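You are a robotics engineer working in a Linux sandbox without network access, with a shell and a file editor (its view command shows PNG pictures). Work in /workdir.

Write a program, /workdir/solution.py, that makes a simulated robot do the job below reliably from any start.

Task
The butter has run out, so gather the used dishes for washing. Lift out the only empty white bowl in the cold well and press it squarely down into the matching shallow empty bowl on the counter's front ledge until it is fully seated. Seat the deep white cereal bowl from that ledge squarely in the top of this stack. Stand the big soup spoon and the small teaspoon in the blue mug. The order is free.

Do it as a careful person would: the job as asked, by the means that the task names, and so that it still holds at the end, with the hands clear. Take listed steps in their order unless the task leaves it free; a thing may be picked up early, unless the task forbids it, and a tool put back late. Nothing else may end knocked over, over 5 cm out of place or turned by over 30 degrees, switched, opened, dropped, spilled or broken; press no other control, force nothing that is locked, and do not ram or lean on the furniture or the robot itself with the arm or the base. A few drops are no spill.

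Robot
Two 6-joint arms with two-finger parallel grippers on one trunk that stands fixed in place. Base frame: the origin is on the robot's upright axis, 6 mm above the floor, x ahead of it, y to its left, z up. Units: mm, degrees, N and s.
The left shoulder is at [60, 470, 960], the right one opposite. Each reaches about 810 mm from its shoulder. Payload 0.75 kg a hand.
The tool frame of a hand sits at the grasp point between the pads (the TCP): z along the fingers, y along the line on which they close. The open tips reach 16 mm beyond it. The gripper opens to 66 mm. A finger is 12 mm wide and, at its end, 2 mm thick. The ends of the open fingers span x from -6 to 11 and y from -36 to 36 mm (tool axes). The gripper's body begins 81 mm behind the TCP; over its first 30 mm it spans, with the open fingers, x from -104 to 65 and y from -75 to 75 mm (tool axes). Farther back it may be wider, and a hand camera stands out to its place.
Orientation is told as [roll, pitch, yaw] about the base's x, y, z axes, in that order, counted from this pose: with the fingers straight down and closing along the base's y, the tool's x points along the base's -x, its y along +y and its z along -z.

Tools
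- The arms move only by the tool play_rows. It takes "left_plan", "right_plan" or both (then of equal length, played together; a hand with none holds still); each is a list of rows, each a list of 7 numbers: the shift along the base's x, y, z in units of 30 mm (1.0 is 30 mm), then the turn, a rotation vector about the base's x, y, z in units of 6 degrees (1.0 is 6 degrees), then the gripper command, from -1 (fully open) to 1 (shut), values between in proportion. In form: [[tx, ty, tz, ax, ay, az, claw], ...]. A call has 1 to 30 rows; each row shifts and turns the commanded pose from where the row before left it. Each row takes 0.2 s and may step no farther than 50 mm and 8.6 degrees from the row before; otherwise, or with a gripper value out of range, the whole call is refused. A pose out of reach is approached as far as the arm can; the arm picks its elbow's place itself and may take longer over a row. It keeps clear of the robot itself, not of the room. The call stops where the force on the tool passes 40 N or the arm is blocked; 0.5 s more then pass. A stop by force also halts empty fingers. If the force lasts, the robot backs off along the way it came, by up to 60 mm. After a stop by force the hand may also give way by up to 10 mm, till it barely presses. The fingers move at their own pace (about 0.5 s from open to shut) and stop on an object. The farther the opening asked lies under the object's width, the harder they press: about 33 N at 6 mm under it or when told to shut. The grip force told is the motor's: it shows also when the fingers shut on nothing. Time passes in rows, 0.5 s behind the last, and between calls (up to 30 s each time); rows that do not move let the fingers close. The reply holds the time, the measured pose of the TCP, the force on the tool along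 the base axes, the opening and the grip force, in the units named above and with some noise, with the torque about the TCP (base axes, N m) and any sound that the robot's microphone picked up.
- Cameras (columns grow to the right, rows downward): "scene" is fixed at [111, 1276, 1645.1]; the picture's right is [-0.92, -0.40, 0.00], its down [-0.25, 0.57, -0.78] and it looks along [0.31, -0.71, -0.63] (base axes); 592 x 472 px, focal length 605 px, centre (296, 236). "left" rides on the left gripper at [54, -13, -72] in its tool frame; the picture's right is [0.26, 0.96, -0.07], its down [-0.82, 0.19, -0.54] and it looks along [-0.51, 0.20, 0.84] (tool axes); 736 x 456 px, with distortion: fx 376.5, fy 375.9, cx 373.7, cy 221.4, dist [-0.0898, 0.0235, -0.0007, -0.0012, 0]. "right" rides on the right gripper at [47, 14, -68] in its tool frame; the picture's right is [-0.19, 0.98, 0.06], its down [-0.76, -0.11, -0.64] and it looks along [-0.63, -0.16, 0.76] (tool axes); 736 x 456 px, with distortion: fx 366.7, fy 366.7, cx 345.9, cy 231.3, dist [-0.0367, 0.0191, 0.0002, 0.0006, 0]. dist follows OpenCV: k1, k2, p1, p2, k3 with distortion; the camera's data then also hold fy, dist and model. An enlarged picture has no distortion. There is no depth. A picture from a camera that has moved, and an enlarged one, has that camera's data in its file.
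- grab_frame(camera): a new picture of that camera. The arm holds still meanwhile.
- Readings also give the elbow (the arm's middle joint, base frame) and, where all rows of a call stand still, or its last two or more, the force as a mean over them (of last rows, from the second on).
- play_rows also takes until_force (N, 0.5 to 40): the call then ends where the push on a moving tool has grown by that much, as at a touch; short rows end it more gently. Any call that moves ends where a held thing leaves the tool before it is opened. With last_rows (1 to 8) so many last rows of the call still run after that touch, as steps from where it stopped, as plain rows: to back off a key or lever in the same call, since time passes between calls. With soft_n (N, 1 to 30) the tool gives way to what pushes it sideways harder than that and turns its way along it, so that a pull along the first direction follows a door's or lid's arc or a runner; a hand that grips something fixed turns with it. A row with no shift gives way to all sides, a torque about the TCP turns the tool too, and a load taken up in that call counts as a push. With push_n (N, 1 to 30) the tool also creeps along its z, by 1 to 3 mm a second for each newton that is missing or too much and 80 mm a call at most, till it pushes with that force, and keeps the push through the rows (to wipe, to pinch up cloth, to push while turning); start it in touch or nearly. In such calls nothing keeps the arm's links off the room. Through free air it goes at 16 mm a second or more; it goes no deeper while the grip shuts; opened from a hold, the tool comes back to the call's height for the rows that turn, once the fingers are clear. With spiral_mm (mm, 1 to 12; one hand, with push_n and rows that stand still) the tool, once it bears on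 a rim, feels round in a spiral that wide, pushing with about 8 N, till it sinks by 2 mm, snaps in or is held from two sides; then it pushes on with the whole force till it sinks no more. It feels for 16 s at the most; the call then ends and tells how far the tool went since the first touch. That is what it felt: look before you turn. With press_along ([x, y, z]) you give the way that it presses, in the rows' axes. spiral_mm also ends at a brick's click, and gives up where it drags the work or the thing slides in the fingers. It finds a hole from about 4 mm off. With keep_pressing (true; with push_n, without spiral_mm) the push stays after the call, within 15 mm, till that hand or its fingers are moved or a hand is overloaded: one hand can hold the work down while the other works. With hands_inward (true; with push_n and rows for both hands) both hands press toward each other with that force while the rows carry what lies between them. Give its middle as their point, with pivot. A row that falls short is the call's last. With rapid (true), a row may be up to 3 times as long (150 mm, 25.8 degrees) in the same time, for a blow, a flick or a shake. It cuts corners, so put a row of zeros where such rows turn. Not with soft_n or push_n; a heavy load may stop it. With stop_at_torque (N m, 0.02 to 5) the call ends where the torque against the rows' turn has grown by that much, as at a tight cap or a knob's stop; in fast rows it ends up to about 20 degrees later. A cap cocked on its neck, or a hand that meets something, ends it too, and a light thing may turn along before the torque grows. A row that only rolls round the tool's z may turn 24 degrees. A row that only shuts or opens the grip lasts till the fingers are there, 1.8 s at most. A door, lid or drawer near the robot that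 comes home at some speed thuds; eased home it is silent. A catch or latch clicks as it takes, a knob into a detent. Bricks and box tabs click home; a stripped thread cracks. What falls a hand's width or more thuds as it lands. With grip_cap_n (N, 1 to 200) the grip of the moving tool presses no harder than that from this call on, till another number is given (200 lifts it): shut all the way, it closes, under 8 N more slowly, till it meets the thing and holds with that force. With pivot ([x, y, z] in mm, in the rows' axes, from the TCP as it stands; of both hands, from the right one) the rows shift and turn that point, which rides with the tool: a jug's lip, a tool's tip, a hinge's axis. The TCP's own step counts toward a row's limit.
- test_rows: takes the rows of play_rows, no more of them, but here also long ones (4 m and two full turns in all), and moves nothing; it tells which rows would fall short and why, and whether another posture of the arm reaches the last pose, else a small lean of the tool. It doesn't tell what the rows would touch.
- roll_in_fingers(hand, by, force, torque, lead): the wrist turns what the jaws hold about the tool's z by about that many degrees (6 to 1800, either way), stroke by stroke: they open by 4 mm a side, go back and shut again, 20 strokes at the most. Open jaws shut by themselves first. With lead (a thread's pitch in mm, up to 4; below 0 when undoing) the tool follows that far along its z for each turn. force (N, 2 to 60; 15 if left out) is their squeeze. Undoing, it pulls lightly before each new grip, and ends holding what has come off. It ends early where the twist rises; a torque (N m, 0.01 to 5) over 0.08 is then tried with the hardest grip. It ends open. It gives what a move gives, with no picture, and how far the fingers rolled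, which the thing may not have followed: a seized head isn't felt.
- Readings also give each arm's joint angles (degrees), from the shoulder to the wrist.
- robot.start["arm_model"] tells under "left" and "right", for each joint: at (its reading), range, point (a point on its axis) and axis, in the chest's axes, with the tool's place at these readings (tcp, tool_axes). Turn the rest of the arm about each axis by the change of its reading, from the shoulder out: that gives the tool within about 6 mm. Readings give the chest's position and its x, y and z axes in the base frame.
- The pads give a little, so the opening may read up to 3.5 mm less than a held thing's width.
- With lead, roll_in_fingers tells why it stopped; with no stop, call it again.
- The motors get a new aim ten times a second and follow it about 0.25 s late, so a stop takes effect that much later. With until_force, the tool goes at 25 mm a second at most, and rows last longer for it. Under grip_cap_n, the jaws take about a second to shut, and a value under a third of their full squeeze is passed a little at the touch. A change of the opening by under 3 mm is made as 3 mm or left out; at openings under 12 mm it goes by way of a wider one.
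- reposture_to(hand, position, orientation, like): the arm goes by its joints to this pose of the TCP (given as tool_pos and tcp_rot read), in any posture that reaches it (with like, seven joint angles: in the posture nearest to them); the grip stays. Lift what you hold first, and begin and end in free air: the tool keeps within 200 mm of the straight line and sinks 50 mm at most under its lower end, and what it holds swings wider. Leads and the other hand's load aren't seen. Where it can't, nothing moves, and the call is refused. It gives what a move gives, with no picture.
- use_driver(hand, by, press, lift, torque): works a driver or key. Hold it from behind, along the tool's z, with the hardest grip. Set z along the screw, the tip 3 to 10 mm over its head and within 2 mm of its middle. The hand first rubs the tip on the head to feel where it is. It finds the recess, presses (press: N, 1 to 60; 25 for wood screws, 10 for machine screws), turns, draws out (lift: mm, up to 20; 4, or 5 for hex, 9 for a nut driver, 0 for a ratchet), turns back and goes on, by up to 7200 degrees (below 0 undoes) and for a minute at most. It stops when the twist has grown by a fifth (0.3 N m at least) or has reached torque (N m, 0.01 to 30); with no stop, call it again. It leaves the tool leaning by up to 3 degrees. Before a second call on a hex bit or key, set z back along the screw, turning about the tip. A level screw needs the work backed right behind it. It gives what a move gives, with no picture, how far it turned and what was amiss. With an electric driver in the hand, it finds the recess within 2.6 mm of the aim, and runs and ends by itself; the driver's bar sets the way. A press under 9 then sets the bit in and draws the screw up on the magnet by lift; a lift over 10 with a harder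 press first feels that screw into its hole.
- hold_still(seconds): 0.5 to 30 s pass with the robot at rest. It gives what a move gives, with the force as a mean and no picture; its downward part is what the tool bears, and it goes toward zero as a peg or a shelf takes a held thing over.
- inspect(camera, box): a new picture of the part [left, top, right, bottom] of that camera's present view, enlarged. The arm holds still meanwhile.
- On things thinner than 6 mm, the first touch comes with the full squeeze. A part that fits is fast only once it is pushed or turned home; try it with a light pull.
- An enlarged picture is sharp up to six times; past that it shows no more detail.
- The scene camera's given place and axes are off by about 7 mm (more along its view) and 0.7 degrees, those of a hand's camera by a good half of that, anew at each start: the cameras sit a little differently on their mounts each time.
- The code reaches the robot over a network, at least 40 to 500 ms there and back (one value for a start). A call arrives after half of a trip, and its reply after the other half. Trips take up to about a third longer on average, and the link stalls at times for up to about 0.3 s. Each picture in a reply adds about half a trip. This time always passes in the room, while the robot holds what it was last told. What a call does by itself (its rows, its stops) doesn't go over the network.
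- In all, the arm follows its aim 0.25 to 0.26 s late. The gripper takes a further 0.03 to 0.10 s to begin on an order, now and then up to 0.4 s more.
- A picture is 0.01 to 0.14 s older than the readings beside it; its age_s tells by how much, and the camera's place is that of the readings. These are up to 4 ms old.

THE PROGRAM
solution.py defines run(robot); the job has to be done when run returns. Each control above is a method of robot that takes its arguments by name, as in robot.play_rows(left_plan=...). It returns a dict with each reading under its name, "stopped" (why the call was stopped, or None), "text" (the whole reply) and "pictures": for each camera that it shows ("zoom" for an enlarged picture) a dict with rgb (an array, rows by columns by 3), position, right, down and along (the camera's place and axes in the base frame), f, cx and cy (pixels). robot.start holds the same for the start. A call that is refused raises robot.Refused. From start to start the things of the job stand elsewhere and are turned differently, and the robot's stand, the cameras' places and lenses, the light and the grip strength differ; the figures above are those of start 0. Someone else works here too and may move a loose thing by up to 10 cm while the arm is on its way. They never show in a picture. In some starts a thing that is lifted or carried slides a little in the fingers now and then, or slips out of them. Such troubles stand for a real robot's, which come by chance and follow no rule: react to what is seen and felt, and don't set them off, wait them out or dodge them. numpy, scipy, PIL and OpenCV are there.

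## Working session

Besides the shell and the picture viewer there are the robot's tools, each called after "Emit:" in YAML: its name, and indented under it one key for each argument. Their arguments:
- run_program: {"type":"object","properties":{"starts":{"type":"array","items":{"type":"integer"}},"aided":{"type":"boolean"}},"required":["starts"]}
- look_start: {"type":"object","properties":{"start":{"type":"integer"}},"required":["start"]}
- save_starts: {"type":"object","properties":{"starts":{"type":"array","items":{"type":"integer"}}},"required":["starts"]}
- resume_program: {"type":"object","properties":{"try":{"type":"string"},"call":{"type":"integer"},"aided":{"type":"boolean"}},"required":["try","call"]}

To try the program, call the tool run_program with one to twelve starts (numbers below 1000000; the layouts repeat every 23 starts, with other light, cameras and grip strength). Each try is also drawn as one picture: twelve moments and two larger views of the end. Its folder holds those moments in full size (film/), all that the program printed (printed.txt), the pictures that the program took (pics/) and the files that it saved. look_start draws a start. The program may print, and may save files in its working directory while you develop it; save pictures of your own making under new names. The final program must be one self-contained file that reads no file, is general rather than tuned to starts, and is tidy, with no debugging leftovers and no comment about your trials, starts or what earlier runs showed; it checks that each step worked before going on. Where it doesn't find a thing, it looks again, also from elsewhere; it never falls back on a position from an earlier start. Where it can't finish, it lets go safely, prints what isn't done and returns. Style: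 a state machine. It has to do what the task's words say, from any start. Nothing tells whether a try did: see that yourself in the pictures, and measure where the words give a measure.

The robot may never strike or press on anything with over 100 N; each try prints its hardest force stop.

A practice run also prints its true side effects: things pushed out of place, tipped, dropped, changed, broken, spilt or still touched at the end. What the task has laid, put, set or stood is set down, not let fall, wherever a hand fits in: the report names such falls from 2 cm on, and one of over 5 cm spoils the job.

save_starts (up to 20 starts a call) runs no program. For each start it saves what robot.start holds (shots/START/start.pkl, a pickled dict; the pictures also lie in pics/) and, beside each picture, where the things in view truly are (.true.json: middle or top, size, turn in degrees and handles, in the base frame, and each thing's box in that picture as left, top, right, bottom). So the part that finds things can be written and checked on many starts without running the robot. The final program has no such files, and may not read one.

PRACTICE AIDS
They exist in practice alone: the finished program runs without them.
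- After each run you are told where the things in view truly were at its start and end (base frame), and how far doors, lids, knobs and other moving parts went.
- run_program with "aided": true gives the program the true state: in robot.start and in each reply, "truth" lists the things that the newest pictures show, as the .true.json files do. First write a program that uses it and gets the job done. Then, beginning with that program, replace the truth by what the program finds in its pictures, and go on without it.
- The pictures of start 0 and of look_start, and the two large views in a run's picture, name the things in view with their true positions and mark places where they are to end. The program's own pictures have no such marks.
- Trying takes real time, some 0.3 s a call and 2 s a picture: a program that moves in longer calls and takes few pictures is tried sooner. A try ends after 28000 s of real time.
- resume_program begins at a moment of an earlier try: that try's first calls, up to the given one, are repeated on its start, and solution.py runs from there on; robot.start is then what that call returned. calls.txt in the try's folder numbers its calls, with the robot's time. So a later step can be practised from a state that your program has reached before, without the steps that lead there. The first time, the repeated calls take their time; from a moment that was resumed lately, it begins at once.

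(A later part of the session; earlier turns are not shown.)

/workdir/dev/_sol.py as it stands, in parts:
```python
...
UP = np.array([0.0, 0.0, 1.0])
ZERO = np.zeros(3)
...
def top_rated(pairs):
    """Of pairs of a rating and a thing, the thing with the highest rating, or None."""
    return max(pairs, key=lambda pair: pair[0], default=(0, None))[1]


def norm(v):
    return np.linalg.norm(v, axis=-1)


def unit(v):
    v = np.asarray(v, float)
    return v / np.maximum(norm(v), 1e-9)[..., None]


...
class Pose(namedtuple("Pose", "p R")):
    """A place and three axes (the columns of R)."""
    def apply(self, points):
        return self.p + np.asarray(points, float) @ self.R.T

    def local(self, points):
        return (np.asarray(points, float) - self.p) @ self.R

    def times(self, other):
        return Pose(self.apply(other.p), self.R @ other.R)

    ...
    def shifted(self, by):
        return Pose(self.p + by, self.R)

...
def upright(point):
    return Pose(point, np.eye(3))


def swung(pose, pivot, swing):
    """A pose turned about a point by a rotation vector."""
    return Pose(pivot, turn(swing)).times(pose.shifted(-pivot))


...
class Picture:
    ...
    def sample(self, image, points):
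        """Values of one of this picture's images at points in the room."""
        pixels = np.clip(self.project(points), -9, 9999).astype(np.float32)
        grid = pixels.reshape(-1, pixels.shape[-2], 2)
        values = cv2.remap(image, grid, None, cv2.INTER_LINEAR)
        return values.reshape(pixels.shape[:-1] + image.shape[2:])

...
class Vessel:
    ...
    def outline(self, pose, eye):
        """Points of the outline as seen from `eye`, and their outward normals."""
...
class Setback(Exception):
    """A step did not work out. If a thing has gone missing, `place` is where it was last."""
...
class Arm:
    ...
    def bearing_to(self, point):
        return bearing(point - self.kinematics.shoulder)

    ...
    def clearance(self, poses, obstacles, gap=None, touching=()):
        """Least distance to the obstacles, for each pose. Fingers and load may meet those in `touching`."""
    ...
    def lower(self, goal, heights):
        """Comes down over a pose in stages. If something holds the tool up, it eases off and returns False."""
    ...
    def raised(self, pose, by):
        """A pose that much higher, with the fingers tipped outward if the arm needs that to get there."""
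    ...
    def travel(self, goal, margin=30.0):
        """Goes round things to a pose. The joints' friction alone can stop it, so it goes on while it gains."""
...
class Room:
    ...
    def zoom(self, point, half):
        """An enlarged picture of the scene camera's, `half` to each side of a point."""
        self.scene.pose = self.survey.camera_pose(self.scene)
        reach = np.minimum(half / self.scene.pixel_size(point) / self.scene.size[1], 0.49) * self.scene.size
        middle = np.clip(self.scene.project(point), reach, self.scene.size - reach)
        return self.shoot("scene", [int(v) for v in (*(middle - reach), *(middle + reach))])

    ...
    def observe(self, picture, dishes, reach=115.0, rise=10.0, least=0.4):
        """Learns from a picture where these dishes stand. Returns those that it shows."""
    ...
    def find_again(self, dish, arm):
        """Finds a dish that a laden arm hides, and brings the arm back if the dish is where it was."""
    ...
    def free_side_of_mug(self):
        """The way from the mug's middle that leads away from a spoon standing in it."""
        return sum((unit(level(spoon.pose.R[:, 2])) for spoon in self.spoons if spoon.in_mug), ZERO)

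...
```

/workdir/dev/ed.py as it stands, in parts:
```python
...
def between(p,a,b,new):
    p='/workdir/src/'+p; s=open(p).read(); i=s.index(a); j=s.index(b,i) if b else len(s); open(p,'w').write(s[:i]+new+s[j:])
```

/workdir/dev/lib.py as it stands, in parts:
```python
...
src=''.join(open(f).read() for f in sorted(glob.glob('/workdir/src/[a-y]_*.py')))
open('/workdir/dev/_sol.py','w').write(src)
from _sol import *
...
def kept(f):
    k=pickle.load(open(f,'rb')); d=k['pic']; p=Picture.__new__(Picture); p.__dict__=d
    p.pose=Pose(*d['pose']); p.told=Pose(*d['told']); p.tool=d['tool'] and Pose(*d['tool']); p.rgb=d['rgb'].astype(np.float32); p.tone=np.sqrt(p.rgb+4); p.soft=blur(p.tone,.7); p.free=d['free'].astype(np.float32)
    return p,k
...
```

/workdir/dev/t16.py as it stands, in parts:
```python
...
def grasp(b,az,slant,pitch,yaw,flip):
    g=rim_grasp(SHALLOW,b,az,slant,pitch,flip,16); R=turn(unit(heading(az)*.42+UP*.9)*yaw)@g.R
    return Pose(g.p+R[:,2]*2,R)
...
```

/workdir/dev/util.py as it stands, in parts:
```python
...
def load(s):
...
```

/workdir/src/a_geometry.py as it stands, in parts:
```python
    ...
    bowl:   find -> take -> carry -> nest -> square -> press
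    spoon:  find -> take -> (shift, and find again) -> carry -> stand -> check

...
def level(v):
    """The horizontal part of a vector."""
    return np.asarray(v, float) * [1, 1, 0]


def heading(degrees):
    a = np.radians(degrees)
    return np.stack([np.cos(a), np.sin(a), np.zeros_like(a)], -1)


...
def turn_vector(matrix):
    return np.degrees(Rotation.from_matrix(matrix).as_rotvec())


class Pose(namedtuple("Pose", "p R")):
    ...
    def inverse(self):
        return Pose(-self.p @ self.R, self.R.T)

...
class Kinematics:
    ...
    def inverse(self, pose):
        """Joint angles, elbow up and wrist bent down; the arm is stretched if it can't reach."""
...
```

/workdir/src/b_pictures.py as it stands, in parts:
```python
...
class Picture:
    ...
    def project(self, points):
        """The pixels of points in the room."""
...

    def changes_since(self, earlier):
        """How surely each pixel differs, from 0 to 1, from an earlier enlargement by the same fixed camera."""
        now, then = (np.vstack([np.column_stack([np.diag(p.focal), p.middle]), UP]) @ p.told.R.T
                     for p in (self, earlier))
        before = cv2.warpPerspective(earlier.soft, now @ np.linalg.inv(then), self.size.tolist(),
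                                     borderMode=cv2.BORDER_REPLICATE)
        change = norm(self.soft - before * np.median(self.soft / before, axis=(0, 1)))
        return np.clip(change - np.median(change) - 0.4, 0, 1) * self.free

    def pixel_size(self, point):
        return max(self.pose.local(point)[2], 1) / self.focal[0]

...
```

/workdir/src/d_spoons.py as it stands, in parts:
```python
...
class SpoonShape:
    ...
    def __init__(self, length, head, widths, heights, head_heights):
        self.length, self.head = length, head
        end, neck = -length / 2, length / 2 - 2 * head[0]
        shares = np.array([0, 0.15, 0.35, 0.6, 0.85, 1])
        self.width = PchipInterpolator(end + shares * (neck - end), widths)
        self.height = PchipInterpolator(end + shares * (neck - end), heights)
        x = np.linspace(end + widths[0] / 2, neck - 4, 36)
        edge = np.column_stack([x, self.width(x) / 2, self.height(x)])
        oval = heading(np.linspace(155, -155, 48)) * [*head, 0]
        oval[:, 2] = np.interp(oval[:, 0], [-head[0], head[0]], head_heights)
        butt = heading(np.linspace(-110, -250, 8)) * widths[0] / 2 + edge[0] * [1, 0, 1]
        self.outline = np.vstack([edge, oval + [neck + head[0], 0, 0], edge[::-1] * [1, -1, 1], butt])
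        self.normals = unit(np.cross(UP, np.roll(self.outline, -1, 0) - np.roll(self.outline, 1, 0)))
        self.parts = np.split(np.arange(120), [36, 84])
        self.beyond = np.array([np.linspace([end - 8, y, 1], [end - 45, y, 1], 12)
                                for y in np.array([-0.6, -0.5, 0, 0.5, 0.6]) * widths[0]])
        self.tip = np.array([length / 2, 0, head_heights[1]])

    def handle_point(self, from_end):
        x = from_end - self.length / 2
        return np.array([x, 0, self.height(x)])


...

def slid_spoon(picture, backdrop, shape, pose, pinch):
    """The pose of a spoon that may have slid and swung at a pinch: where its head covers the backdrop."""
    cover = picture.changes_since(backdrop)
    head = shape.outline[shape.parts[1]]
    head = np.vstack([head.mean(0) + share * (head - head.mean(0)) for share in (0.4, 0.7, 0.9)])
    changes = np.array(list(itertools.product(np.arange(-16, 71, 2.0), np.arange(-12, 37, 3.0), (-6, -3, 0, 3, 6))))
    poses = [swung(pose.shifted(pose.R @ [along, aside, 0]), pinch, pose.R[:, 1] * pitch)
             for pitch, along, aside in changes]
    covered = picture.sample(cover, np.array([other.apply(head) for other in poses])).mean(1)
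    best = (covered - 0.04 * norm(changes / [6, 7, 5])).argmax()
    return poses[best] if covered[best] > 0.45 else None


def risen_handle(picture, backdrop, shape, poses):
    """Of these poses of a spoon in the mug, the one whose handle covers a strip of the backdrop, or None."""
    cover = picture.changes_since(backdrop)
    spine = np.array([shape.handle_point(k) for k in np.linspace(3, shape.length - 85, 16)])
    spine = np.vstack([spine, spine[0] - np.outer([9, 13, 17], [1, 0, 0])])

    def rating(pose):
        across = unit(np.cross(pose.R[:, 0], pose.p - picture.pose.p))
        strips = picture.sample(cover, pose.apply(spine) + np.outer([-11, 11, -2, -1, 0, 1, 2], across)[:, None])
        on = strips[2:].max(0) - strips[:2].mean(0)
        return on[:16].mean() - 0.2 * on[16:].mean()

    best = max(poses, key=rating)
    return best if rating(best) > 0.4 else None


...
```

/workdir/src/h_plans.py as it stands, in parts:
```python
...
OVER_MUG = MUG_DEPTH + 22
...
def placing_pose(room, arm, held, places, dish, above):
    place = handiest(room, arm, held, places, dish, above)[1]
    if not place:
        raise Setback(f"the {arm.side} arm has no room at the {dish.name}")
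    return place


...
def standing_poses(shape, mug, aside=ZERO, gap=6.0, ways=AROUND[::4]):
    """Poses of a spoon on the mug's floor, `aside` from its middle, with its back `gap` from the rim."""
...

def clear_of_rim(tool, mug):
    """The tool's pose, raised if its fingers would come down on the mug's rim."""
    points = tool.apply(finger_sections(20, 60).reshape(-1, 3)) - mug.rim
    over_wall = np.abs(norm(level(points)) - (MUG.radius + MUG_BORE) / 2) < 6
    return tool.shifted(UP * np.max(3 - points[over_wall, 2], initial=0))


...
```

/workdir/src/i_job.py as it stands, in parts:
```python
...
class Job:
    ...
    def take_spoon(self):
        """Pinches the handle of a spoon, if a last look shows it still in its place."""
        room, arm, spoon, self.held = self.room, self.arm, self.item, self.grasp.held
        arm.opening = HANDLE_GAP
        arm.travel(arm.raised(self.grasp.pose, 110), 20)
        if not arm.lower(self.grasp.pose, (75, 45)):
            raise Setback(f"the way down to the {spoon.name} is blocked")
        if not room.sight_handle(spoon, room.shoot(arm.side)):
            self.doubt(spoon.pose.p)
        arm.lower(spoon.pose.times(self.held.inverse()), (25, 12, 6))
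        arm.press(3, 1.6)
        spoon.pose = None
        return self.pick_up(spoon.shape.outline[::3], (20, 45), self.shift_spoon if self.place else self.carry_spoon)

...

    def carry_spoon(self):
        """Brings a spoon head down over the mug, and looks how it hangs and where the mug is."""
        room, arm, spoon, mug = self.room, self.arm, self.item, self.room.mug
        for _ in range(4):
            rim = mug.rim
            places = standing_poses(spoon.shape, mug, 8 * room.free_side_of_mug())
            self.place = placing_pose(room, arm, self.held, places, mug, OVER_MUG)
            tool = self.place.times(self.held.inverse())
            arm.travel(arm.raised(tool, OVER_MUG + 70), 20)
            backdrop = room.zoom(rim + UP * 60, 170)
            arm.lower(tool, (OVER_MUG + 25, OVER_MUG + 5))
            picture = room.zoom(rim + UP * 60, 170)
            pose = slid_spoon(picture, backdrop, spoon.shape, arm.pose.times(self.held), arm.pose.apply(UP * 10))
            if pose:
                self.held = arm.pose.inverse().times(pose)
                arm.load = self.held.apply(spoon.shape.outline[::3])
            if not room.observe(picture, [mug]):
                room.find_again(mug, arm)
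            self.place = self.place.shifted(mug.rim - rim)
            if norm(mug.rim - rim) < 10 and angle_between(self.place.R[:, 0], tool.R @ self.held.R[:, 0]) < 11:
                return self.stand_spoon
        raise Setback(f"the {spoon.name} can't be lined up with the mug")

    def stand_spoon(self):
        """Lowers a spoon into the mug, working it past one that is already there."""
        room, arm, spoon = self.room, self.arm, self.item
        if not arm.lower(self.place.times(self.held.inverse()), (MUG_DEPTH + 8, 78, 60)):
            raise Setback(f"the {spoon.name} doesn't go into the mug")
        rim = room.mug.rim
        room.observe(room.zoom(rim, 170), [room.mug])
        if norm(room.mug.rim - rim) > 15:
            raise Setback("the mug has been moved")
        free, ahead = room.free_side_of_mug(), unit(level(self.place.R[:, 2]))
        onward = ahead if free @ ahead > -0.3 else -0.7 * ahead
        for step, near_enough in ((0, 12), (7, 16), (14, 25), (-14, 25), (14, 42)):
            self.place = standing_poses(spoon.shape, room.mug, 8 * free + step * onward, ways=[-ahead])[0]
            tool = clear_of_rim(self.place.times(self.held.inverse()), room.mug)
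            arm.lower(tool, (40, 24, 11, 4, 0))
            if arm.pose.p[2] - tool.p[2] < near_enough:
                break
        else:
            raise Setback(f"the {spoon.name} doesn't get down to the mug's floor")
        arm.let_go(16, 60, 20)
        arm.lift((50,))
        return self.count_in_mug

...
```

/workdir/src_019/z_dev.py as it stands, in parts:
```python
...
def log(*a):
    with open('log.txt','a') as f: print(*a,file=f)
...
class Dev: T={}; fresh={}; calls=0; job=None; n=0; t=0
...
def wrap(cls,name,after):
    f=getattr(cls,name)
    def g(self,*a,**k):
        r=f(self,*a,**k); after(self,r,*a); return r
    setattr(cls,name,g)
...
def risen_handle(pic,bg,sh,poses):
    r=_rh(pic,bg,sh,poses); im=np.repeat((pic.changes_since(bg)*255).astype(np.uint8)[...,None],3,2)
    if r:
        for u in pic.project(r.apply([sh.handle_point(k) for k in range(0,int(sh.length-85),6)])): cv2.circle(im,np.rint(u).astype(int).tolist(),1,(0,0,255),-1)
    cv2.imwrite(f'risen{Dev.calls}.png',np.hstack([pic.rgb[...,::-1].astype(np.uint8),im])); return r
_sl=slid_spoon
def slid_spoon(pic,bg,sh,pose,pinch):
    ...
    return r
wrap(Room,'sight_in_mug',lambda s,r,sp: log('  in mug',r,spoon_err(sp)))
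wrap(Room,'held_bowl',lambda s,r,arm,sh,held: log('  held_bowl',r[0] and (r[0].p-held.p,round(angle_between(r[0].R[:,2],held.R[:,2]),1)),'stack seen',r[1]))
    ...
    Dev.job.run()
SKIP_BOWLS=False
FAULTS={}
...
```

View /workdir/view/a.png

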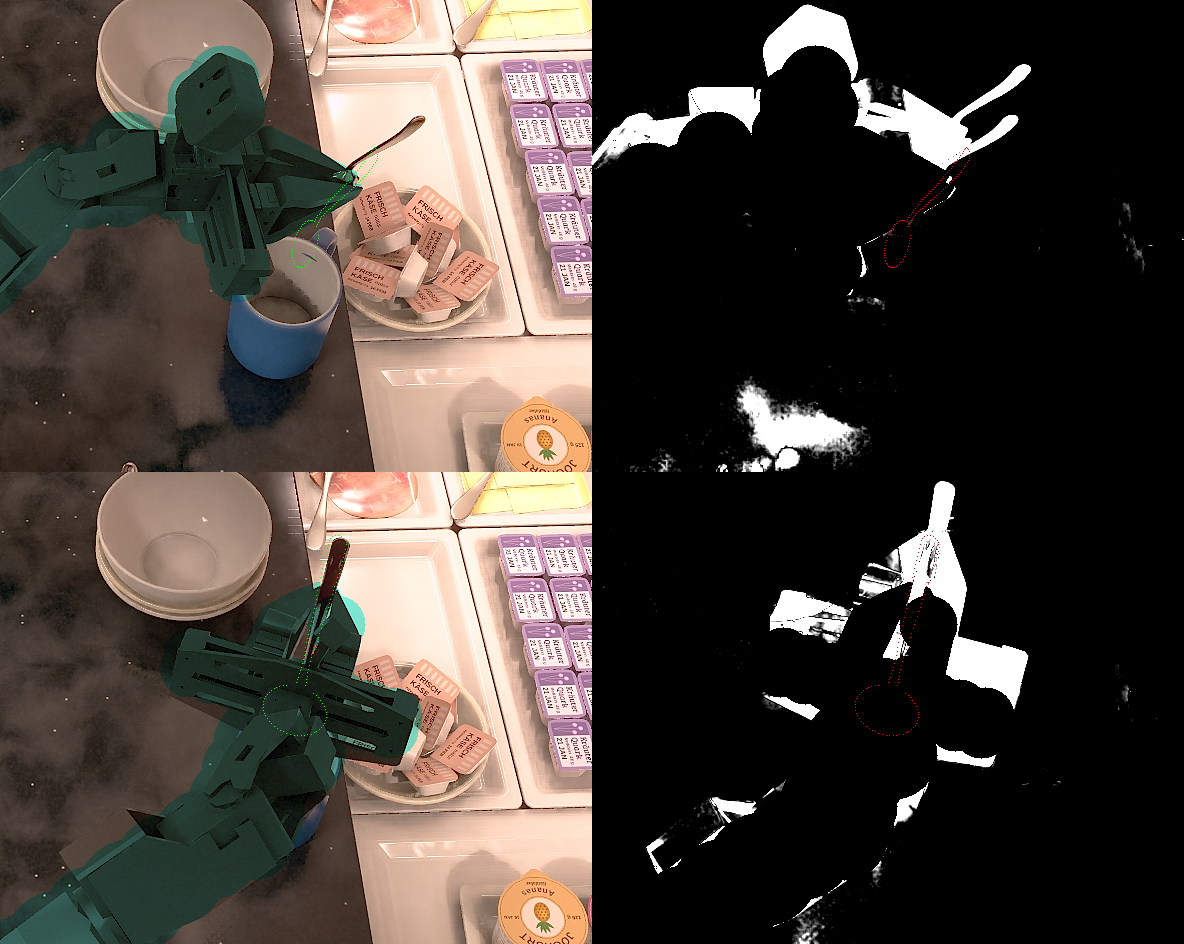

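```bash
cd /workdir && cat > /tmp/e.py <<'E'
import sys; sys.path.insert(0,'/workdir/dev'); from ed import *
between('b_pictures.py','    def changes_since','    def pixel_size','''    def changes_since(self, earlier):
        """Compares two enlargements by a fixed camera: how surely each pixel differs, and if both show it."""
        now, then = (np.vstack([np.column_stack([np.diag(p.focal), p.middle]), UP]) @ p.told.R.T
                     for p in (self, earlier))
        before, free = (cv2.warpPerspective(image, now @ np.linalg.inv(then), self.size.tolist(),
                                            borderMode=cv2.BORDER_REPLICATE) for image in (earlier.soft, earlier.free))
        change = norm(self.soft - before * np.median(self.soft / before, axis=(0, 1)))
        return np.clip(change - np.median(change) - 0.4, 0, 1) * free * self.free, free * self.free

''')
sub('d_spoons.py','''    cover = picture.changes_since(backdrop)
    spine =''','''    cover = picture.changes_since(backdrop)[0]
    spine =''')
sub('z_dev.py','(pic.changes_since(bg)*255)','(pic.changes_since(bg)[0]*255)')
E
python /tmp/e.py; cat > dev/slid.py <<'E'
import sys; sys.path.insert(0,'/workdir/dev')
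from lib import *
import os,re
def pairs():
    out=[]
    for d in sorted(glob.glob('/workdir/runs/0[12]*_start*')):
        if int(os.path.basename(d)[:3])<15: continue
        fs=sorted(glob.glob(d+'/k*_carry_spoon_s.pkl'))
        ks=[pickle.load(open(f,'rb')) for f in fs]
        for (a,ka),(b,kb) in zip(zip(fs,ks),zip(fs[1:],ks[1:])):
            dp=ka['tool'][0]-kb['tool'][0]
            if ka['item']==kb['item'] and 50<dp[2]<80 and norm(dp[:2])<15: out.append((a,b))
    return out
def truth(k):
    t=k['T'][k['item']]; P=Pose(*k['tool']).times(Pose(*k['held']))
    return P.local(t['centre'])-[0,0,t['size'][2]/2], t['tilt']-P.tilt, t['foot_top_z'][0]
if __name__=='__main__':
    ps=pairs(); pickle.dump(ps,open('/workdir/dev/slidpairs.pkl','wb')); print(len(ps))
    E=[]
    for a,b in ps:
        k=pickle.load(open(b,'rb')); e,dt,_=truth(k); E.append([*e,dt])
        if norm(e)>12 or abs(dt)>7: print(b[14:32],k['item'],e.round(),round(dt))
    print(np.percentile(E,[5,25,50,75,95],axis=0))
E
cd dev && OMP_NUM_THREADS=1 python slid.py
```

```text
77
017_start43/k119_c teaspoon [  3. -10.  -7.] -1
017_start43/k159_c soup spoon [ 2. 10. -8.] 1
019_start52/k278_c soup spoon [ -1.   2. -34.] 40
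021_start68/k126_c teaspoon [11. -4. -3.] 1
021_start74/k139_c teaspoon [-64.   3.   0.] 6
[[-4.51 -6.95 -7.23 -2.01]
 [-0.37 -3.91 -3.71 -0.35]
 [ 2.36 -1.95 -0.88  0.34]
 [ 4.3   0.16  1.17  0.92]
 [ 6.71  4.52  2.84  3.79]]
```

```bash
cd /workdir && cat > /tmp/e.py <<'E'
import sys; sys.path.insert(0,'/workdir/dev'); from ed import *
sub('d_spoons.py','''        self.tip = np.array([length / 2, 0, head_heights[1]])
''','''        self.tip = np.array([length / 2, 0, head_heights[1]])
        self.side = self.outline[np.r_[0:36:2, 36:57:2]]
''')
between('d_spoons.py','def slid_spoon','def risen_handle','''def slid_spoon(picture, backdrop, shape, poses, pinch):
    """The pose of a spoon that may have slid and swung at a pinch, or None if it isn't seen.

    Unmoved in the fingers, it would have these two poses in the two pictures. These differ just where it is.
    """
    cover, seen = picture.changes_since(backdrop)
    evidence = cover - 0.25 * seen
    across = unit(np.cross(poses[0].R[:, 0], poses[0].p - picture.pose.p))
    inside = np.vstack([shape.side * [1, share, 0.8] for share in (-0.5, 0, 0.5)])
    ends = [end + [np.sign(end[0]) * past, 0, 0] for end in (shape.handle_point(0), shape.tip) for past in range(5, 20)]
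    outside = np.vstack([shape.side * [1, 0, 0.8] + np.outer(shape.side[:, 1] + 7, way @ poses[0].R)
                         for way in (across, -across)] + ends)
    along, aside = np.meshgrid(np.arange(-75, 40, 3.0), np.arange(-10, 11, 2.0))
    slides, shifts = along[..., None, None] * [1, 0, 0], aside[..., None, None] * across
    rated = []
    for pitch in range(-16, 71, 2):
        swing = swung(upright(ZERO), poses[0].local(pinch), [0, pitch, 0])
        score = sum(picture.sample(evidence, pose.times(swing).apply(inside + slides) + shifts).mean(-1)
                    - picture.sample(cover, pose.times(swing).apply(outside + slides) + shifts).mean(-1)
                    for pose in poses) - 0.05 * np.log1p((pitch / 4) ** 2 + (along / 7) ** 2 + (aside / 6) ** 2)
        best = np.unravel_index(score.argmax(), score.shape)
        pose = poses[0].times(swing)
        rated.append((score[best], pose.shifted(pose.R[:, 0] * along[best] + across * aside[best])))
    slid_spoon.score = max(r[0] for r in rated)
    return top_rated(rated + [(0.15, None)])


''')
E
python /tmp/e.py; cat > dev/slid2.py <<'E'
from slid import *
import time
ps=pickle.load(open('slidpairs.pkl','rb')); rng=np.random.default_rng(0); rows=[]
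for a,b in ps:
    bg,ka=kept(a); p,k=kept(b); sh=SH[k['item']]; t=k['T'][k['item']]; held0=Pose(*k['held']); tool=Pose(*k['tool']); ta=Pose(*ka['tool']); row=[]
    for mode in range(3):
        held=held0
        if mode==1: held=held.shifted(held.R[:,0]*rng.uniform(-30,60))
        if mode==2: held=swung(held,UP*10,-held.R[:,1]*rng.uniform(8,25 if '52/k278' in b else 50))
        t0=time.time(); r=slid_spoon(p,bg,sh,[tool.times(held),ta.times(held)],tool.apply(UP*10)); dt=time.time()-t0
        row.append([slid_spoon.score]+([np.nan]*3 if not r else [r.local(t['centre'])[0],r.tilt-t['tilt'],norm(r.local(t['centre'])[1:]-[0,t['size'][2]/2])]))
    row=np.array(row); rows.append(row)
    if np.isnan(row).any() or (np.abs(row[:,1])>10).any() or (np.abs(row[:,2])>7).any(): print(b[14:30],k['item'][:4],*[f'| {x[0]:.2f} {x[1]:.0f} {x[2]:.0f} {x[3]:.0f}' for x in row], 'view',round(abs(tool.times(held0).R[:,1]@unit(tool.p-p.pose.p)),2))
rows=np.array(rows); print(dt); print(np.nanpercentile(rows[:,0],[0,5,50,95,100],axis=0))
E
cd dev && OMP_NUM_THREADS=1 python slid2.py
```

```text
017_start42/k170 teas | 0.40 -3 -0 4 | 0.33 -4 -0 4 | 0.06 nan nan nan view 0.47
017_start43/k159 soup | 0.64 6 3 9 | 0.54 -19 -3 12 | 0.48 -18 -3 13 view 0.19
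017_start44/k185 soup | 0.56 -1 -1 5 | 0.56 2 -1 5 | 0.42 21 -29 13 view 0.05
018_start47/k136 teas | 0.37 -1 -3 3 | 0.25 -39 -3 2 | 0.17 1 -4 4 view 0.43
018_start47/k169 soup | 0.44 -25 -12 14 | 0.50 -33 -14 15 | 0.41 -25 -12 12 view 0.43
018_start48/k137 teas | 0.31 3 2 4 | 0.23 6 2 4 | -0.01 nan nan nan view 0.32
018_start48/k171 soup | 0.32 1 2 5 | 0.38 -22 2 3 | 0.15 -28 -15 7 view 0.26
018_start49/k185 soup | 0.49 -11 -3 1 | 0.47 -29 -7 3 | 0.45 -21 -6 2 view 0.19
018_start50/k157 teas | 0.38 7 4 8 | 0.30 10 4 8 | 0.04 nan nan nan view 0.3
018_start50/k190 soup | 0.56 -4 0 4 | 0.51 -18 0 2 | 0.38 -4 -2 4 view 0.58
019_start52/k204 teas | 0.65 -31 1 9 | 0.65 -29 1 9 | 0.73 0 -2 10 view 0.05
019_start52/k209 teas | 0.54 -27 1 2 | 0.57 -26 1 2 | 0.18 -33 1 3 view 0.13
019_start52/k214 teas | 0.46 -5 3 2 | 0.40 -32 -1 2 | 0.41 0 0 4 view 0.13
019_start52/k245 teas | 0.66 -34 1 9 | 0.68 -37 1 9 | 0.71 -29 -4 8 view 0.04
019_start52/k278 soup | 0.84 -11 -2 4 | 0.79 -6 -0 4 | 0.11 nan nan nan view 0.4
019_start52/k283 soup | 0.26 -17 2 6 | 0.25 -17 2 6 | 0.08 nan nan nan view 0.3
020_start53/k132 teas | 0.48 0 0 7 | 0.41 0 0 7 | 0.12 nan nan nan view 0.32
020_start54/k175 teas | 0.47 -12 -7 8 | 0.55 -24 -5 8 | 0.07 nan nan nan view 0.26
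020_start55/k152 teas | 0.59 -2 -4 4 | 0.61 -20 -10 5 | 0.49 -32 -12 5 view 0.15
020_start56/k202 soup | 0.51 1 0 1 | 0.44 -19 -8 6 | 0.29 3 -0 1 view 0.34
020_start57/k203 soup | 0.68 -1 -3 7 | 0.66 6 1 5 | 0.41 -13 -40 26 view 0.11
020_start58/k137 teas | 0.52 -2 -4 5 | 0.46 -3 -4 5 | 0.24 -32 -43 25 view 0.51
020_start58/k171 soup | 0.63 3 -2 3 | 0.59 24 10 8 | 0.54 -37 -28 21 view 0.05
020_start60/k142 teas | 0.44 -7 -6 4 | 0.28 -5 -6 4 | 0.15 7 8 5 view 0.17
020_start61/k172 soup | 0.41 -12 0 5 | 0.51 -19 0 5 | 0.28 -13 -2 6 view 0.26
020_start62/k170 teas | 0.34 3 1 5 | 0.19 -0 1 5 | 0.07 nan nan nan view 0.71
021_start64/k157 teas | 0.38 -3 1 6 | 0.45 -17 -3 7 | 0.32 -6 -1 7 view 0.28
021_start64/k190 soup | 0.75 -4 2 7 | 0.66 -14 0 8 | 0.62 -9 1 8 view 0.16
021_start65/k119 teas | 0.30 -1 1 2 | 0.31 -27 -3 1 | 0.04 nan nan nan view 0.26
021_start65/k152 soup | 0.33 0 2 6 | 0.29 -47 -2 4 | 0.17 12 -11 14 view 0.36
021_start66/k134 teas | 0.49 -2 -2 9 | 0.48 -53 -14 13 | 0.49 -15 -9 11 view 0.08
021_start67/k239 soup | 0.28 -4 1 7 | 0.16 -16 -3 5 | 0.13 nan nan nan view 0.27
021_start68/k126 teas | 0.96 11 -1 5 | 0.96 9 -1 5 | 0.83 10 -1 6 view 0.85
021_start69/k136 teas | 0.30 -15 -1 2 | 0.22 -15 -1 2 | 0.11 nan nan nan view 0.3
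021_start69/k190 soup | 0.27 -0 -3 6 | 0.14 nan nan nan | 0.13 nan nan nan view 0.41
021_start71/k113 teas | 0.34 -20 2 7 | 0.36 -45 -0 5 | 0.11 nan nan nan view 0.17
021_start71/k147 soup | 0.62 -19 2 11 | 0.57 -27 2 9 | 0.47 -24 5 9 view 0.1
021_start72/k186 soup | 0.66 4 0 1 | 0.53 -21 -6 3 | 0.57 -5 -2 0 view 0.16
021_start73/k183 soup | 0.42 -1 -0 4 | 0.30 6 4 4 | -0.02 nan nan nan view 0.27
021_start74/k139 teas | 0.34 -9 -22 9 | 0.33 -10 -22 9 | 0.43 -26 -29 14 view 0.5
021_start74/k174 soup | 0.27 70 17 9 | 0.35 98 23 13 | 0.25 73 18 10 view 0.05
021_start74/k206 soup | 0.29 73 14 8 | 0.36 94 22 12 | 0.24 73 15 8 view 0.04
0.334277868270874
[[  0.26 -34.   -22.07   0.69]
 [  0.29 -20.88  -4.64   1.12]
 [  0.54  -1.15  -0.36   4.56]
 [  0.87   7.97   2.67   9.28]
 [  0.96  73.3   17.48  14.31]]
```

```bash
cd /workdir && cat > /tmp/e.py <<'E'
import sys; sys.path.insert(0,'/workdir/dev'); from ed import *
sub('d_spoons.py','''        self.side = self.outline[np.r_[0:36:2, 36:57:2]]
''','''        self.ends = [np.arange(42, 78), np.arange(-20, 12)]
''')
between('d_spoons.py','def slid_spoon','def risen_handle','''def slid_spoon(picture, backdrop, shape, poses, pinch):
    """The pose of a hanging spoon that may have slid and swung at a pinch, or None if it isn't seen.

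    Unmoved in the fingers, it would have these poses in the picture and, higher up, in the backdrop. So the two
    differ where its head is in the one and where its handle's end is in the other.
    """
    cover, seen = picture.changes_since(backdrop)
    evidence, sight = cover - 0.25 * seen, unit(poses[0].p - picture.pose.p)
    along, aside = np.meshgrid(np.arange(-75, 40, 3.0), np.arange(-10, 11, 2.0))
    rated = []
    for pitch in range(-16, 61, 2):
        swing = swung(upright(ZERO), poses[0].local(pinch), [0, pitch, 0])
        lengthwise = poses[0].R @ swing.R[:, 0]
        shifts = along[..., None] * lengthwise + aside[..., None] * unit(np.cross(lengthwise, sight))
        score = -PEN * np.log1p((pitch / 4) ** 2 + (along / 7) ** 2 + (aside / 6) ** 2)
        for pose, end in zip(poses, shape.ends):
            edge = pose.times(swing).apply(shape.outline[end] * [1, 1, 0.8])
            spokes = edge - edge.mean(0)
            outward = unit(np.cross(sight, np.cross(shape.normals[end] @ (pose.R @ swing.R).T, sight)))
            tangents = np.gradient(edge, axis=0)
            outward = unit(np.cross(tangents, sight)); outward *= np.sign((outward * spokes).sum())
            score = score + (picture.sample(evidence, edge - 0.4 * spokes + shifts[:, :, None]).mean(-1)
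                             - picture.sample(cover, edge + 6 * outward + shifts[:, :, None]).mean(-1))
        best = np.unravel_index(score.argmax(), score.shape)
        rated.append((score[best], poses[0].times(swing).shifted(shifts[best])))
    slid_spoon.score = max(r[0] for r in rated)
    return top_rated(rated + [(0.15, None)])
PEN=0.07

''')
E
python /tmp/e.py; cd dev && OMP_NUM_THREADS=1 python slid2.py
```

```text
017_start40/k168 teas | 1.32 8 1 3 | 1.14 11 1 3 | 1.04 8 0 4 view 0.52
017_start43/k159 soup | 0.80 -1 -1 11 | 0.66 -35 -7 15 | 0.65 2 -1 10 view 0.19
017_start44/k185 soup | 0.69 2 -1 1 | 0.70 2 -1 1 | 0.51 5 -35 16 view 0.05
018_start46/k158 teas | 1.21 12 2 2 | 1.00 11 -0 1 | 1.02 12 1 2 view 0.53
018_start47/k169 soup | 0.63 -4 -4 10 | 0.50 -3 -4 10 | 0.42 49 -12 12 view 0.43
018_start48/k137 teas | 0.96 6 2 2 | 0.90 18 2 4 | 0.70 6 2 2 view 0.32
018_start48/k171 soup | 0.68 4 2 5 | 0.58 -13 0 2 | 0.53 -2 1 4 view 0.26
018_start49/k185 soup | 0.62 6 3 4 | 0.46 -23 -7 5 | 0.46 69 -18 9 view 0.19
019_start52/k204 teas | 0.64 8 3 2 | 0.64 11 3 2 | 0.55 -21 -24 15 view 0.05
019_start52/k209 teas | 0.72 6 3 5 | 0.71 -8 1 4 | 0.42 -12 -1 1 view 0.13
019_start52/k245 teas | 0.67 -1 3 1 | 0.71 -1 3 1 | 0.67 -14 -22 15 view 0.04
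019_start52/k278 soup | 0.39 -19 -4 7 | 0.17 -3 2 5 | 0.33 -19 -4 6 view 0.4
019_start52/k283 soup | 0.49 4 8 8 | 0.48 4 8 8 | 0.29 4 7 8 view 0.3
020_start53/k132 teas | 0.67 3 0 7 | 0.63 12 2 8 | 0.35 -16 -9 14 view 0.32
020_start54/k175 teas | 0.67 0 -3 6 | 0.59 -15 -9 8 | 0.46 -31 -12 9 view 0.26
020_start55/k152 teas | 0.65 1 -2 3 | 0.60 -11 -8 1 | 0.49 -17 -10 3 view 0.15
020_start56/k202 soup | 0.55 4 -2 3 | 0.49 -10 -4 5 | 0.71 41 -28 14 view 0.34
020_start57/k203 soup | 0.72 2 -1 7 | 0.72 -3 -3 7 | 0.44 -38 -14 11 view 0.11
020_start58/k171 soup | 0.76 -34 -8 5 | 0.49 25 2 5 | 0.74 -34 -8 5 view 0.05
020_start60/k142 teas | 0.49 -10 -10 6 | 0.38 -33 -16 11 | 0.30 -26 -14 9 view 0.17
020_start61/k172 soup | 0.71 -0 0 5 | 0.70 -10 0 5 | 0.51 -9 0 5 view 0.26
020_start62/k170 teas | 0.90 6 1 5 | 0.60 -39 13 5 | 0.45 3 -0 5 view 0.71
021_start64/k157 teas | 0.61 12 3 9 | 0.45 -5 -1 8 | 0.48 9 1 9 view 0.28
021_start64/k190 soup | 0.72 -1 0 8 | 0.52 -33 -4 11 | 0.65 5 1 7 view 0.16
021_start66/k134 teas | 0.44 4 -2 7 | 0.32 -42 -16 12 | 0.42 -12 -9 10 view 0.08
021_start67/k239 soup | 0.31 71 -1 9 | 0.36 -58 -3 6 | 0.25 68 -2 9 view 0.27
021_start68/k126 teas | 1.34 11 -1 7 | 1.31 12 -1 7 | 1.16 11 -1 6 view 0.85
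021_start69/k136 teas | 0.53 12 -1 6 | 0.54 12 -1 6 | 0.38 12 -1 6 view 0.3
021_start71/k113 teas | 0.68 1 2 7 | 0.64 -42 -2 6 | 0.43 -11 1 3 view 0.17
021_start71/k147 soup | 0.84 -15 2 5 | 0.89 -54 0 5 | 0.70 -18 3 6 view 0.1
021_start72/k186 soup | 0.64 1 0 2 | 0.71 -67 -14 7 | 0.52 -5 -4 4 view 0.16
021_start74/k139 teas | 0.50 -29 -22 9 | 0.47 -31 -22 9 | 0.60 -62 -37 23 view 0.5
021_start74/k174 soup | 0.75 0 -1 2 | 0.60 11 3 1 | 0.71 -8 -24 16 view 0.05
021_start74/k206 soup | 0.75 -0 0 1 | 0.64 11 2 1 | 0.71 -12 -35 22 view 0.04
0.11272668838500977
[[  0.31 -33.59 -22.07   0.57]
 [  0.49 -11.26  -3.84   0.91]
 [  1.     2.19  -0.36   4.74]
 [  1.32  11.04   2.69   9.07]
 [  1.44  71.01   7.64  11.05]]
```

```bash
cd /workdir && cat > /tmp/e.py <<'E'
import sys; sys.path.insert(0,'/workdir/dev'); from ed import *
between('d_spoons.py','def slid_spoon','def risen_handle','''def hanging_spoon(picture, backdrop, shape, poses, pinch):
    """The pose of a spoon that may have slid and swung a little at a pinch, or None if it isn't seen there.

    Unmoved in the fingers, it would have these poses in the picture and, higher up, in the backdrop. So the two
    differ where its head is in the one and where its handle's end is in the other.
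    """
    cover, sight = picture.changes_since(backdrop)[0], unit(poses[0].p - picture.pose.p)
    along, aside = np.meshgrid(np.arange(-15, 31, 3.0), np.arange(-12, 13, 2.0))
    rated = []
    for pitch in range(-10, 19, 2):
        swing = swung(upright(ZERO), poses[0].local(pinch), [0, pitch, 0])
        lengthwise = poses[0].R @ swing.R[:, 0]
        shifts = along[..., None] * lengthwise + aside[..., None] * unit(np.cross(lengthwise, sight))
        score = -(pitch / 35) ** 2 - (along / 60) ** 2 - (aside / 35) ** 2
        for pose, end in zip(poses, shape.ends):
            edge = pose.times(swing).apply(shape.outline[end] * [1, 1, 0.8])
            spokes, outward = edge - edge.mean(0), unit(np.cross(np.gradient(edge, axis=0), sight))
            inside, outside = edge - 0.4 * spokes, edge + 6 * outward * np.sign((outward * spokes).sum())
            score += (picture.sample(cover, inside + shifts[:, :, None])
                      - picture.sample(cover, outside + shifts[:, :, None])).mean(-1)
        best = np.unravel_index(score.argmax(), score.shape)
        rated.append((score[best], poses[0].times(swing).shifted(shifts[best])))
    hanging_spoon.score = max(r[0] for r in rated)
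    return top_rated(rated + [(-1, None)])


''')
E
python /tmp/e.py; cat > dev/slid3.py <<'E'
from slid import *
ps=pickle.load(open('slidpairs.pkl','rb')); rng=np.random.default_rng(0); rows=[]
for a,b in ps:
    bg,ka=kept(a); p,k=kept(b); sh=SH[k['item']]; t=k['T'][k['item']]; held0=Pose(*k['held']); tool=Pose(*k['tool']); ta=Pose(*ka['tool']); row=[]
    for al,pi in ((0,0),(-18,0),(0,10),(45,0),(65,0),(0,28),(0,40),(0,55)):
        held=swung(held0.shifted(held0.R[:,0]*al),UP*10,-held0.R[:,1]*pi)
        r=hanging_spoon(p,bg,sh,[tool.times(held),ta.times(held)],tool.apply(UP*10))
        row.append([hanging_spoon.score,*(r.local(t['centre'])-[0,0,t['size'][2]/2]),r.tilt-t['tilt']])
    row=np.array(row); rows.append(row)
    if row[0,0]<.55 or abs(row[0,1])>11 or abs(row[0,4])>5: print(b[14:30],k['item'][:4],row[0].round(2),row[1:,0], 'view',round(abs(tool.times(held0).R[:,1]@unit(tool.p-p.pose.p)),2))
rows=np.array(rows); print(np.percentile(rows[:,:,0],[5,25,50,75,90,95],axis=0))
for m in range(3): print(m,*np.percentile(rows[:,m,1:],[5,50,95],axis=0).T.round(1))
E
cd dev && OMP_NUM_THREADS=1 python slid3.py
```

```text
018_start46/k158 teas [ 1.74 12.15 -0.68  2.24  1.54] [1.76 1.63 0.75 0.86 0.41 0.05 0.01] view 0.53
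018_start48/k137 teas [ 1.41 14.94 -1.12  3.55  2.46] [1.41 1.3  0.41 0.54 0.42 0.16 0.09] view 0.32
019_start52/k278 soup [  0.23 -27.21   1.97 -26.53 -32.22] [0.05 0.16 0.62 0.57 0.18 0.18 0.15] view 0.4
019_start52/k283 soup [ 0.77  3.91  1.23 -8.3   7.64] [0.68 0.61 0.79 0.62 0.32 0.   0.02] view 0.3
020_start55/k152 teas [ 0.93 -5.01  1.35  1.08 -6.35] [0.92 0.93 0.58 0.72 0.55 0.22 0.29] view 0.15
020_start56/k202 soup [  0.9  -14.54  -7.91  -0.88  -7.57] [0.82 0.95 0.74 0.47 0.61 0.5  0.33] view 0.34
020_start58/k171 soup [  0.85 -24.59  -0.58  -4.95  -7.68] [0.77 0.9  1.36 1.19 1.14 1.12 1.02] view 0.05
020_start60/k142 teas [  0.8  -10.22  -5.89   0.87  -9.78] [0.83 0.85 0.39 0.66 0.53 0.31 0.28] view 0.17
021_start64/k157 teas [ 0.89 11.85 -8.53  1.14  2.51] [0.88 0.8  0.63 0.17 0.36 0.17 0.24] view 0.28
021_start66/k134 teas [ 0.73 -2.84  3.28 -9.18 -6.23] [0.76 0.74 0.63 0.83 0.45 0.28 0.44] view 0.08
021_start67/k239 soup [ 0.47  2.44  3.32  7.23 -4.78] [0.47 0.45 0.69 0.7  0.45 0.28 0.13] view 0.27
021_start69/k136 teas [ 0.92 11.63 -4.28  4.37 -0.67] [0.92 0.81 0.31 0.29 0.22 0.03 0.04] view 0.3
021_start71/k147 soup [  1.27 -15.43  -5.12   1.77   2.15] [1.14 1.16 1.35 1.36 1.   0.41 0.47] view 0.1
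021_start74/k139 teas [  0.54 -54.87   4.49   0.12  -8.07] [0.79 1.06 0.56 0.49 1.09 0.88 0.79] view 0.5
[[0.76 0.77 0.79 0.32 0.29 0.33 0.03 0.02]
 [0.96 0.94 0.91 0.61 0.59 0.45 0.18 0.12]
 [1.42 1.37 1.33 0.76 0.76 0.57 0.33 0.22]
 [1.7  1.59 1.62 0.9  0.91 0.76 0.5  0.43]
 [1.79 1.73 1.69 1.1  1.   0.9  0.81 0.68]
 [1.83 1.77 1.74 1.21 1.19 0.99 0.9  0.82]]
0 [-14.7   2.   11. ] [-7.8 -1.8  4.6] [-7.9  0.6  4.9] [-7.6 -0.4  2.6]
1 [-1.5  7.1 23. ] [-7.2 -1.6  4.4] [-4.4  1.1  5.2] [-3.2  0.3  4.9]
2 [-15.6   1.3  10.9] [-8.  -2.1  4.9] [-8.8  0.3  5.1] [-10.5  -1.3   2.2]
```

```bash
cd /workdir && cat > /tmp/e.py <<'E'
import sys; sys.path.insert(0,'/workdir/dev'); from ed import *
between('b_pictures.py','    def changes_since','    def pixel_size','''    def changes_since(self, earlier):
        """How surely each pixel differs, from 0 to 1, from an earlier enlargement by the same fixed camera."""
        now, then = (np.vstack([np.column_stack([np.diag(p.focal), p.middle]), UP]) @ p.told.R.T
                     for p in (self, earlier))
        before, free = (cv2.warpPerspective(image, now @ np.linalg.inv(then), self.size.tolist(),
                                            borderMode=cv2.BORDER_REPLICATE) for image in (earlier.soft, earlier.free))
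        change = norm(self.soft - before * np.median(self.soft / before, axis=(0, 1)))
        return np.clip(change - np.median(change) - 0.4, 0, 1) * free * self.free

''')
sub('d_spoons.py','''    cover = picture.changes_since(backdrop)[0]
    spine =''','''    cover = picture.changes_since(backdrop)
    spine =''')
sub('z_dev.py','(pic.changes_since(bg)[0]*255)','(pic.changes_since(bg)*255)')
sub('d_spoons.py','''        self.ends = [np.arange(42, 78), np.arange(-20, 12)]
''','''        self.ends = [self.outline[part] * [1, 1, 0.8] for part in (np.arange(42, 78), np.arange(-20, 12))]
''')
between('d_spoons.py','def hanging_spoon','def risen_handle','''def hanging_spoon(pictures, tools, shape, held):
    """How a spoon that may have slid and swung is held, or None if it isn't seen.

    The two pictures show it side by side, with the tool in these poses, so they differ just where it is.
    """
    picture, cover = pictures[1], pictures[1].changes_since(pictures[0])
    sight = unit(tools[1].local(picture.pose.p))
    along, aside = np.meshgrid(np.arange(-75, 40, 3.0), np.arange(-12, 13, 2.0))
    rated = [(0.3, None)]
    for pitch in range(-16, 71, 2):
        pose = swung(held, UP * 10, held.R[:, 1] * pitch)
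        shifts = along[..., None, None] * pose.R[:, 0] + aside[..., None, None] * unit(np.cross(pose.R[:, 0], sight))
        score = -0.03 * np.log1p((pitch / 4) ** 2 + (along / 7) ** 2 + (aside / 6) ** 2)
        for tool, edge in itertools.product(tools, map(pose.apply, shape.ends)):
            spokes, normals = edge - edge.mean(0), unit(np.cross(np.gradient(edge, axis=0), sight))
            inside, outside = edge - 0.4 * spokes, edge + 7 * normals * np.sign((normals * spokes).sum())
            score += (picture.sample(cover, tool.apply(inside + shifts))
                      - picture.sample(cover, tool.apply(outside + shifts))).mean(-1) / 4
        rated.append((score.max(), pose.shifted(pose.R[:, 0] * along.flat[score.argmax()])))
    return top_rated(rated)


''')
sub('h_plans.py','''def clear_of_rim(tool, mug):''','''def showing_poses(room, arm, tool):
    """Two poses near this one in which the scene camera sees a hanging spoon from beside the hand."""
    sight, inward = unit(level(tool.p - room.scene.pose.p)), -heading(arm.bearing_to(tool.p))
    across, obstacles, rated = unit(inward - sight * (inward @ sight)), room.obstacles(arm.side), [(-1, [tool, tool])]
    for yaw, back in itertools.product(range(-90, 91, 10), (0, 50, 100)):
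        pose = swung(tool, tool.p, UP * yaw).shifted(inward * back)
        poses = [pose.shifted(55 * across), pose]
        slack = arm.slack(*poses)
        if slack > 5 and arm.clearance(poses, obstacles).min() > 20:
            side_on = min(abs(pose.R[:, 1] @ sight), 0.85)
            rated.append((side_on - abs(yaw) / 300 - back / 1000 + min(slack, 20) / 150, poses))
    return top_rated(rated)


def clear_of_rim(tool, mug):''')
between('i_job.py','    def carry_spoon','    def stand_spoon','''    def view_spoon(self):
        """Turns a spoon head down near the mug, and looks how it hangs in the fingers."""
        room, arm, shape, held = self.room, self.arm, self.item.shape, self.grasp.held
        place = placing_pose(room, arm, held, standing_poses(shape, room.mug), room.mug, OVER_MUG)
        poses = showing_poses(room, arm, arm.raised(place.times(held.inverse()), OVER_MUG + 60))
        pictures, tools = [], []
        for pose in poses:
            arm.travel(pose, 20)
            pictures.append(room.zoom((poses[0].p + poses[1].p) / 2 - UP * 25, 150))
            tools.append(arm.pose)
        self.held = hanging_spoon(pictures, tools, shape, held) or held
        arm.load = self.held.apply(shape.outline[::3])
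        return self.carry_spoon

    def carry_spoon(self):
        """Brings a spoon over the mug, and looks where the mug is."""
        room, arm, spoon, mug = self.room, self.arm, self.item, self.room.mug
        for _ in range(4):
            rim = mug.rim
            places = standing_poses(spoon.shape, mug, 8 * room.free_side_of_mug())
            self.place = placing_pose(room, arm, self.held, places, mug, OVER_MUG)
            tool = self.place.times(self.held.inverse())
            if clear_of_rim(tool, mug).p[2] > tool.p[2] + 20:
                raise Setback(f"the {spoon.name} is held too near its head to reach the mug's floor")
            arm.travel(arm.raised(tool, OVER_MUG + 60), 20)
            arm.lower(tool, (OVER_MUG + 25, OVER_MUG + 5))
            if not room.observe(room.zoom(rim + UP * 30, 170), [mug]):
                room.find_again(mug, arm)
            self.place = self.place.shifted(mug.rim - rim)
            if norm(mug.rim - rim) < 10:
                return self.stand_spoon
        raise Setback("the mug doesn't stand still")

''')
sub('i_job.py','self.shift_spoon if self.place else self.carry_spoon','self.shift_spoon if self.place else self.view_spoon')
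sub('a_geometry.py','-> carry -> stand','-> view -> carry -> stand')
between('z_dev.py','_sl=slid_spoon',"wrap(Room,'sight_in_mug'",'''_sl=hanging_spoon
_tr=top_rated
def top_rated(p):
    p=list(p); Dev.top=max([x[0] for x in p if x[1] is not None],default=0); return _tr(p)
def hanging_spoon(pics,tools,sh,held):
    r=_sl(pics,tools,sh,held); t=Dev.fresh.get(Dev.job.item.name); P=r and tools[1].times(r)
    log('  slid',f'{Dev.top:.2f} side {abs(tools[1].R[:,1]@unit(level(tools[1].p-pics[1].pose.p))):.2f}',r and f'along {held.local(UP*10)[0]-r.local(UP*10)[0]:.0f} pitch {turn_vector(held.R.T@r.R)[1]:.0f}',r and t and f"ERR {P.local(t['centre'])[0]:.0f} {P.tilt-t['tilt']:.0f}")
    im=np.repeat((pics[1].changes_since(pics[0])*255).astype(np.uint8)[...,None],3,2)
    for tool in tools:
        for u in pics[1].project(tool.times(r or held).apply(sh.outline)): cv2.circle(im,np.rint(u).astype(int).tolist(),0,(0,0,255),-1)
    cv2.imwrite(f'hang{Dev.calls}.png',np.hstack([pics[1].rgb[...,::-1].astype(np.uint8),im]))
    return r
''')
sub('z_dev.py','SKIP_BOWLS=False','SKIP_BOWLS=True')
E
python /tmp/e.py; python dev/lint.py; ./build.sh
```

```text
no doc: ['run']
2054 lines
2178 solution.py
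```

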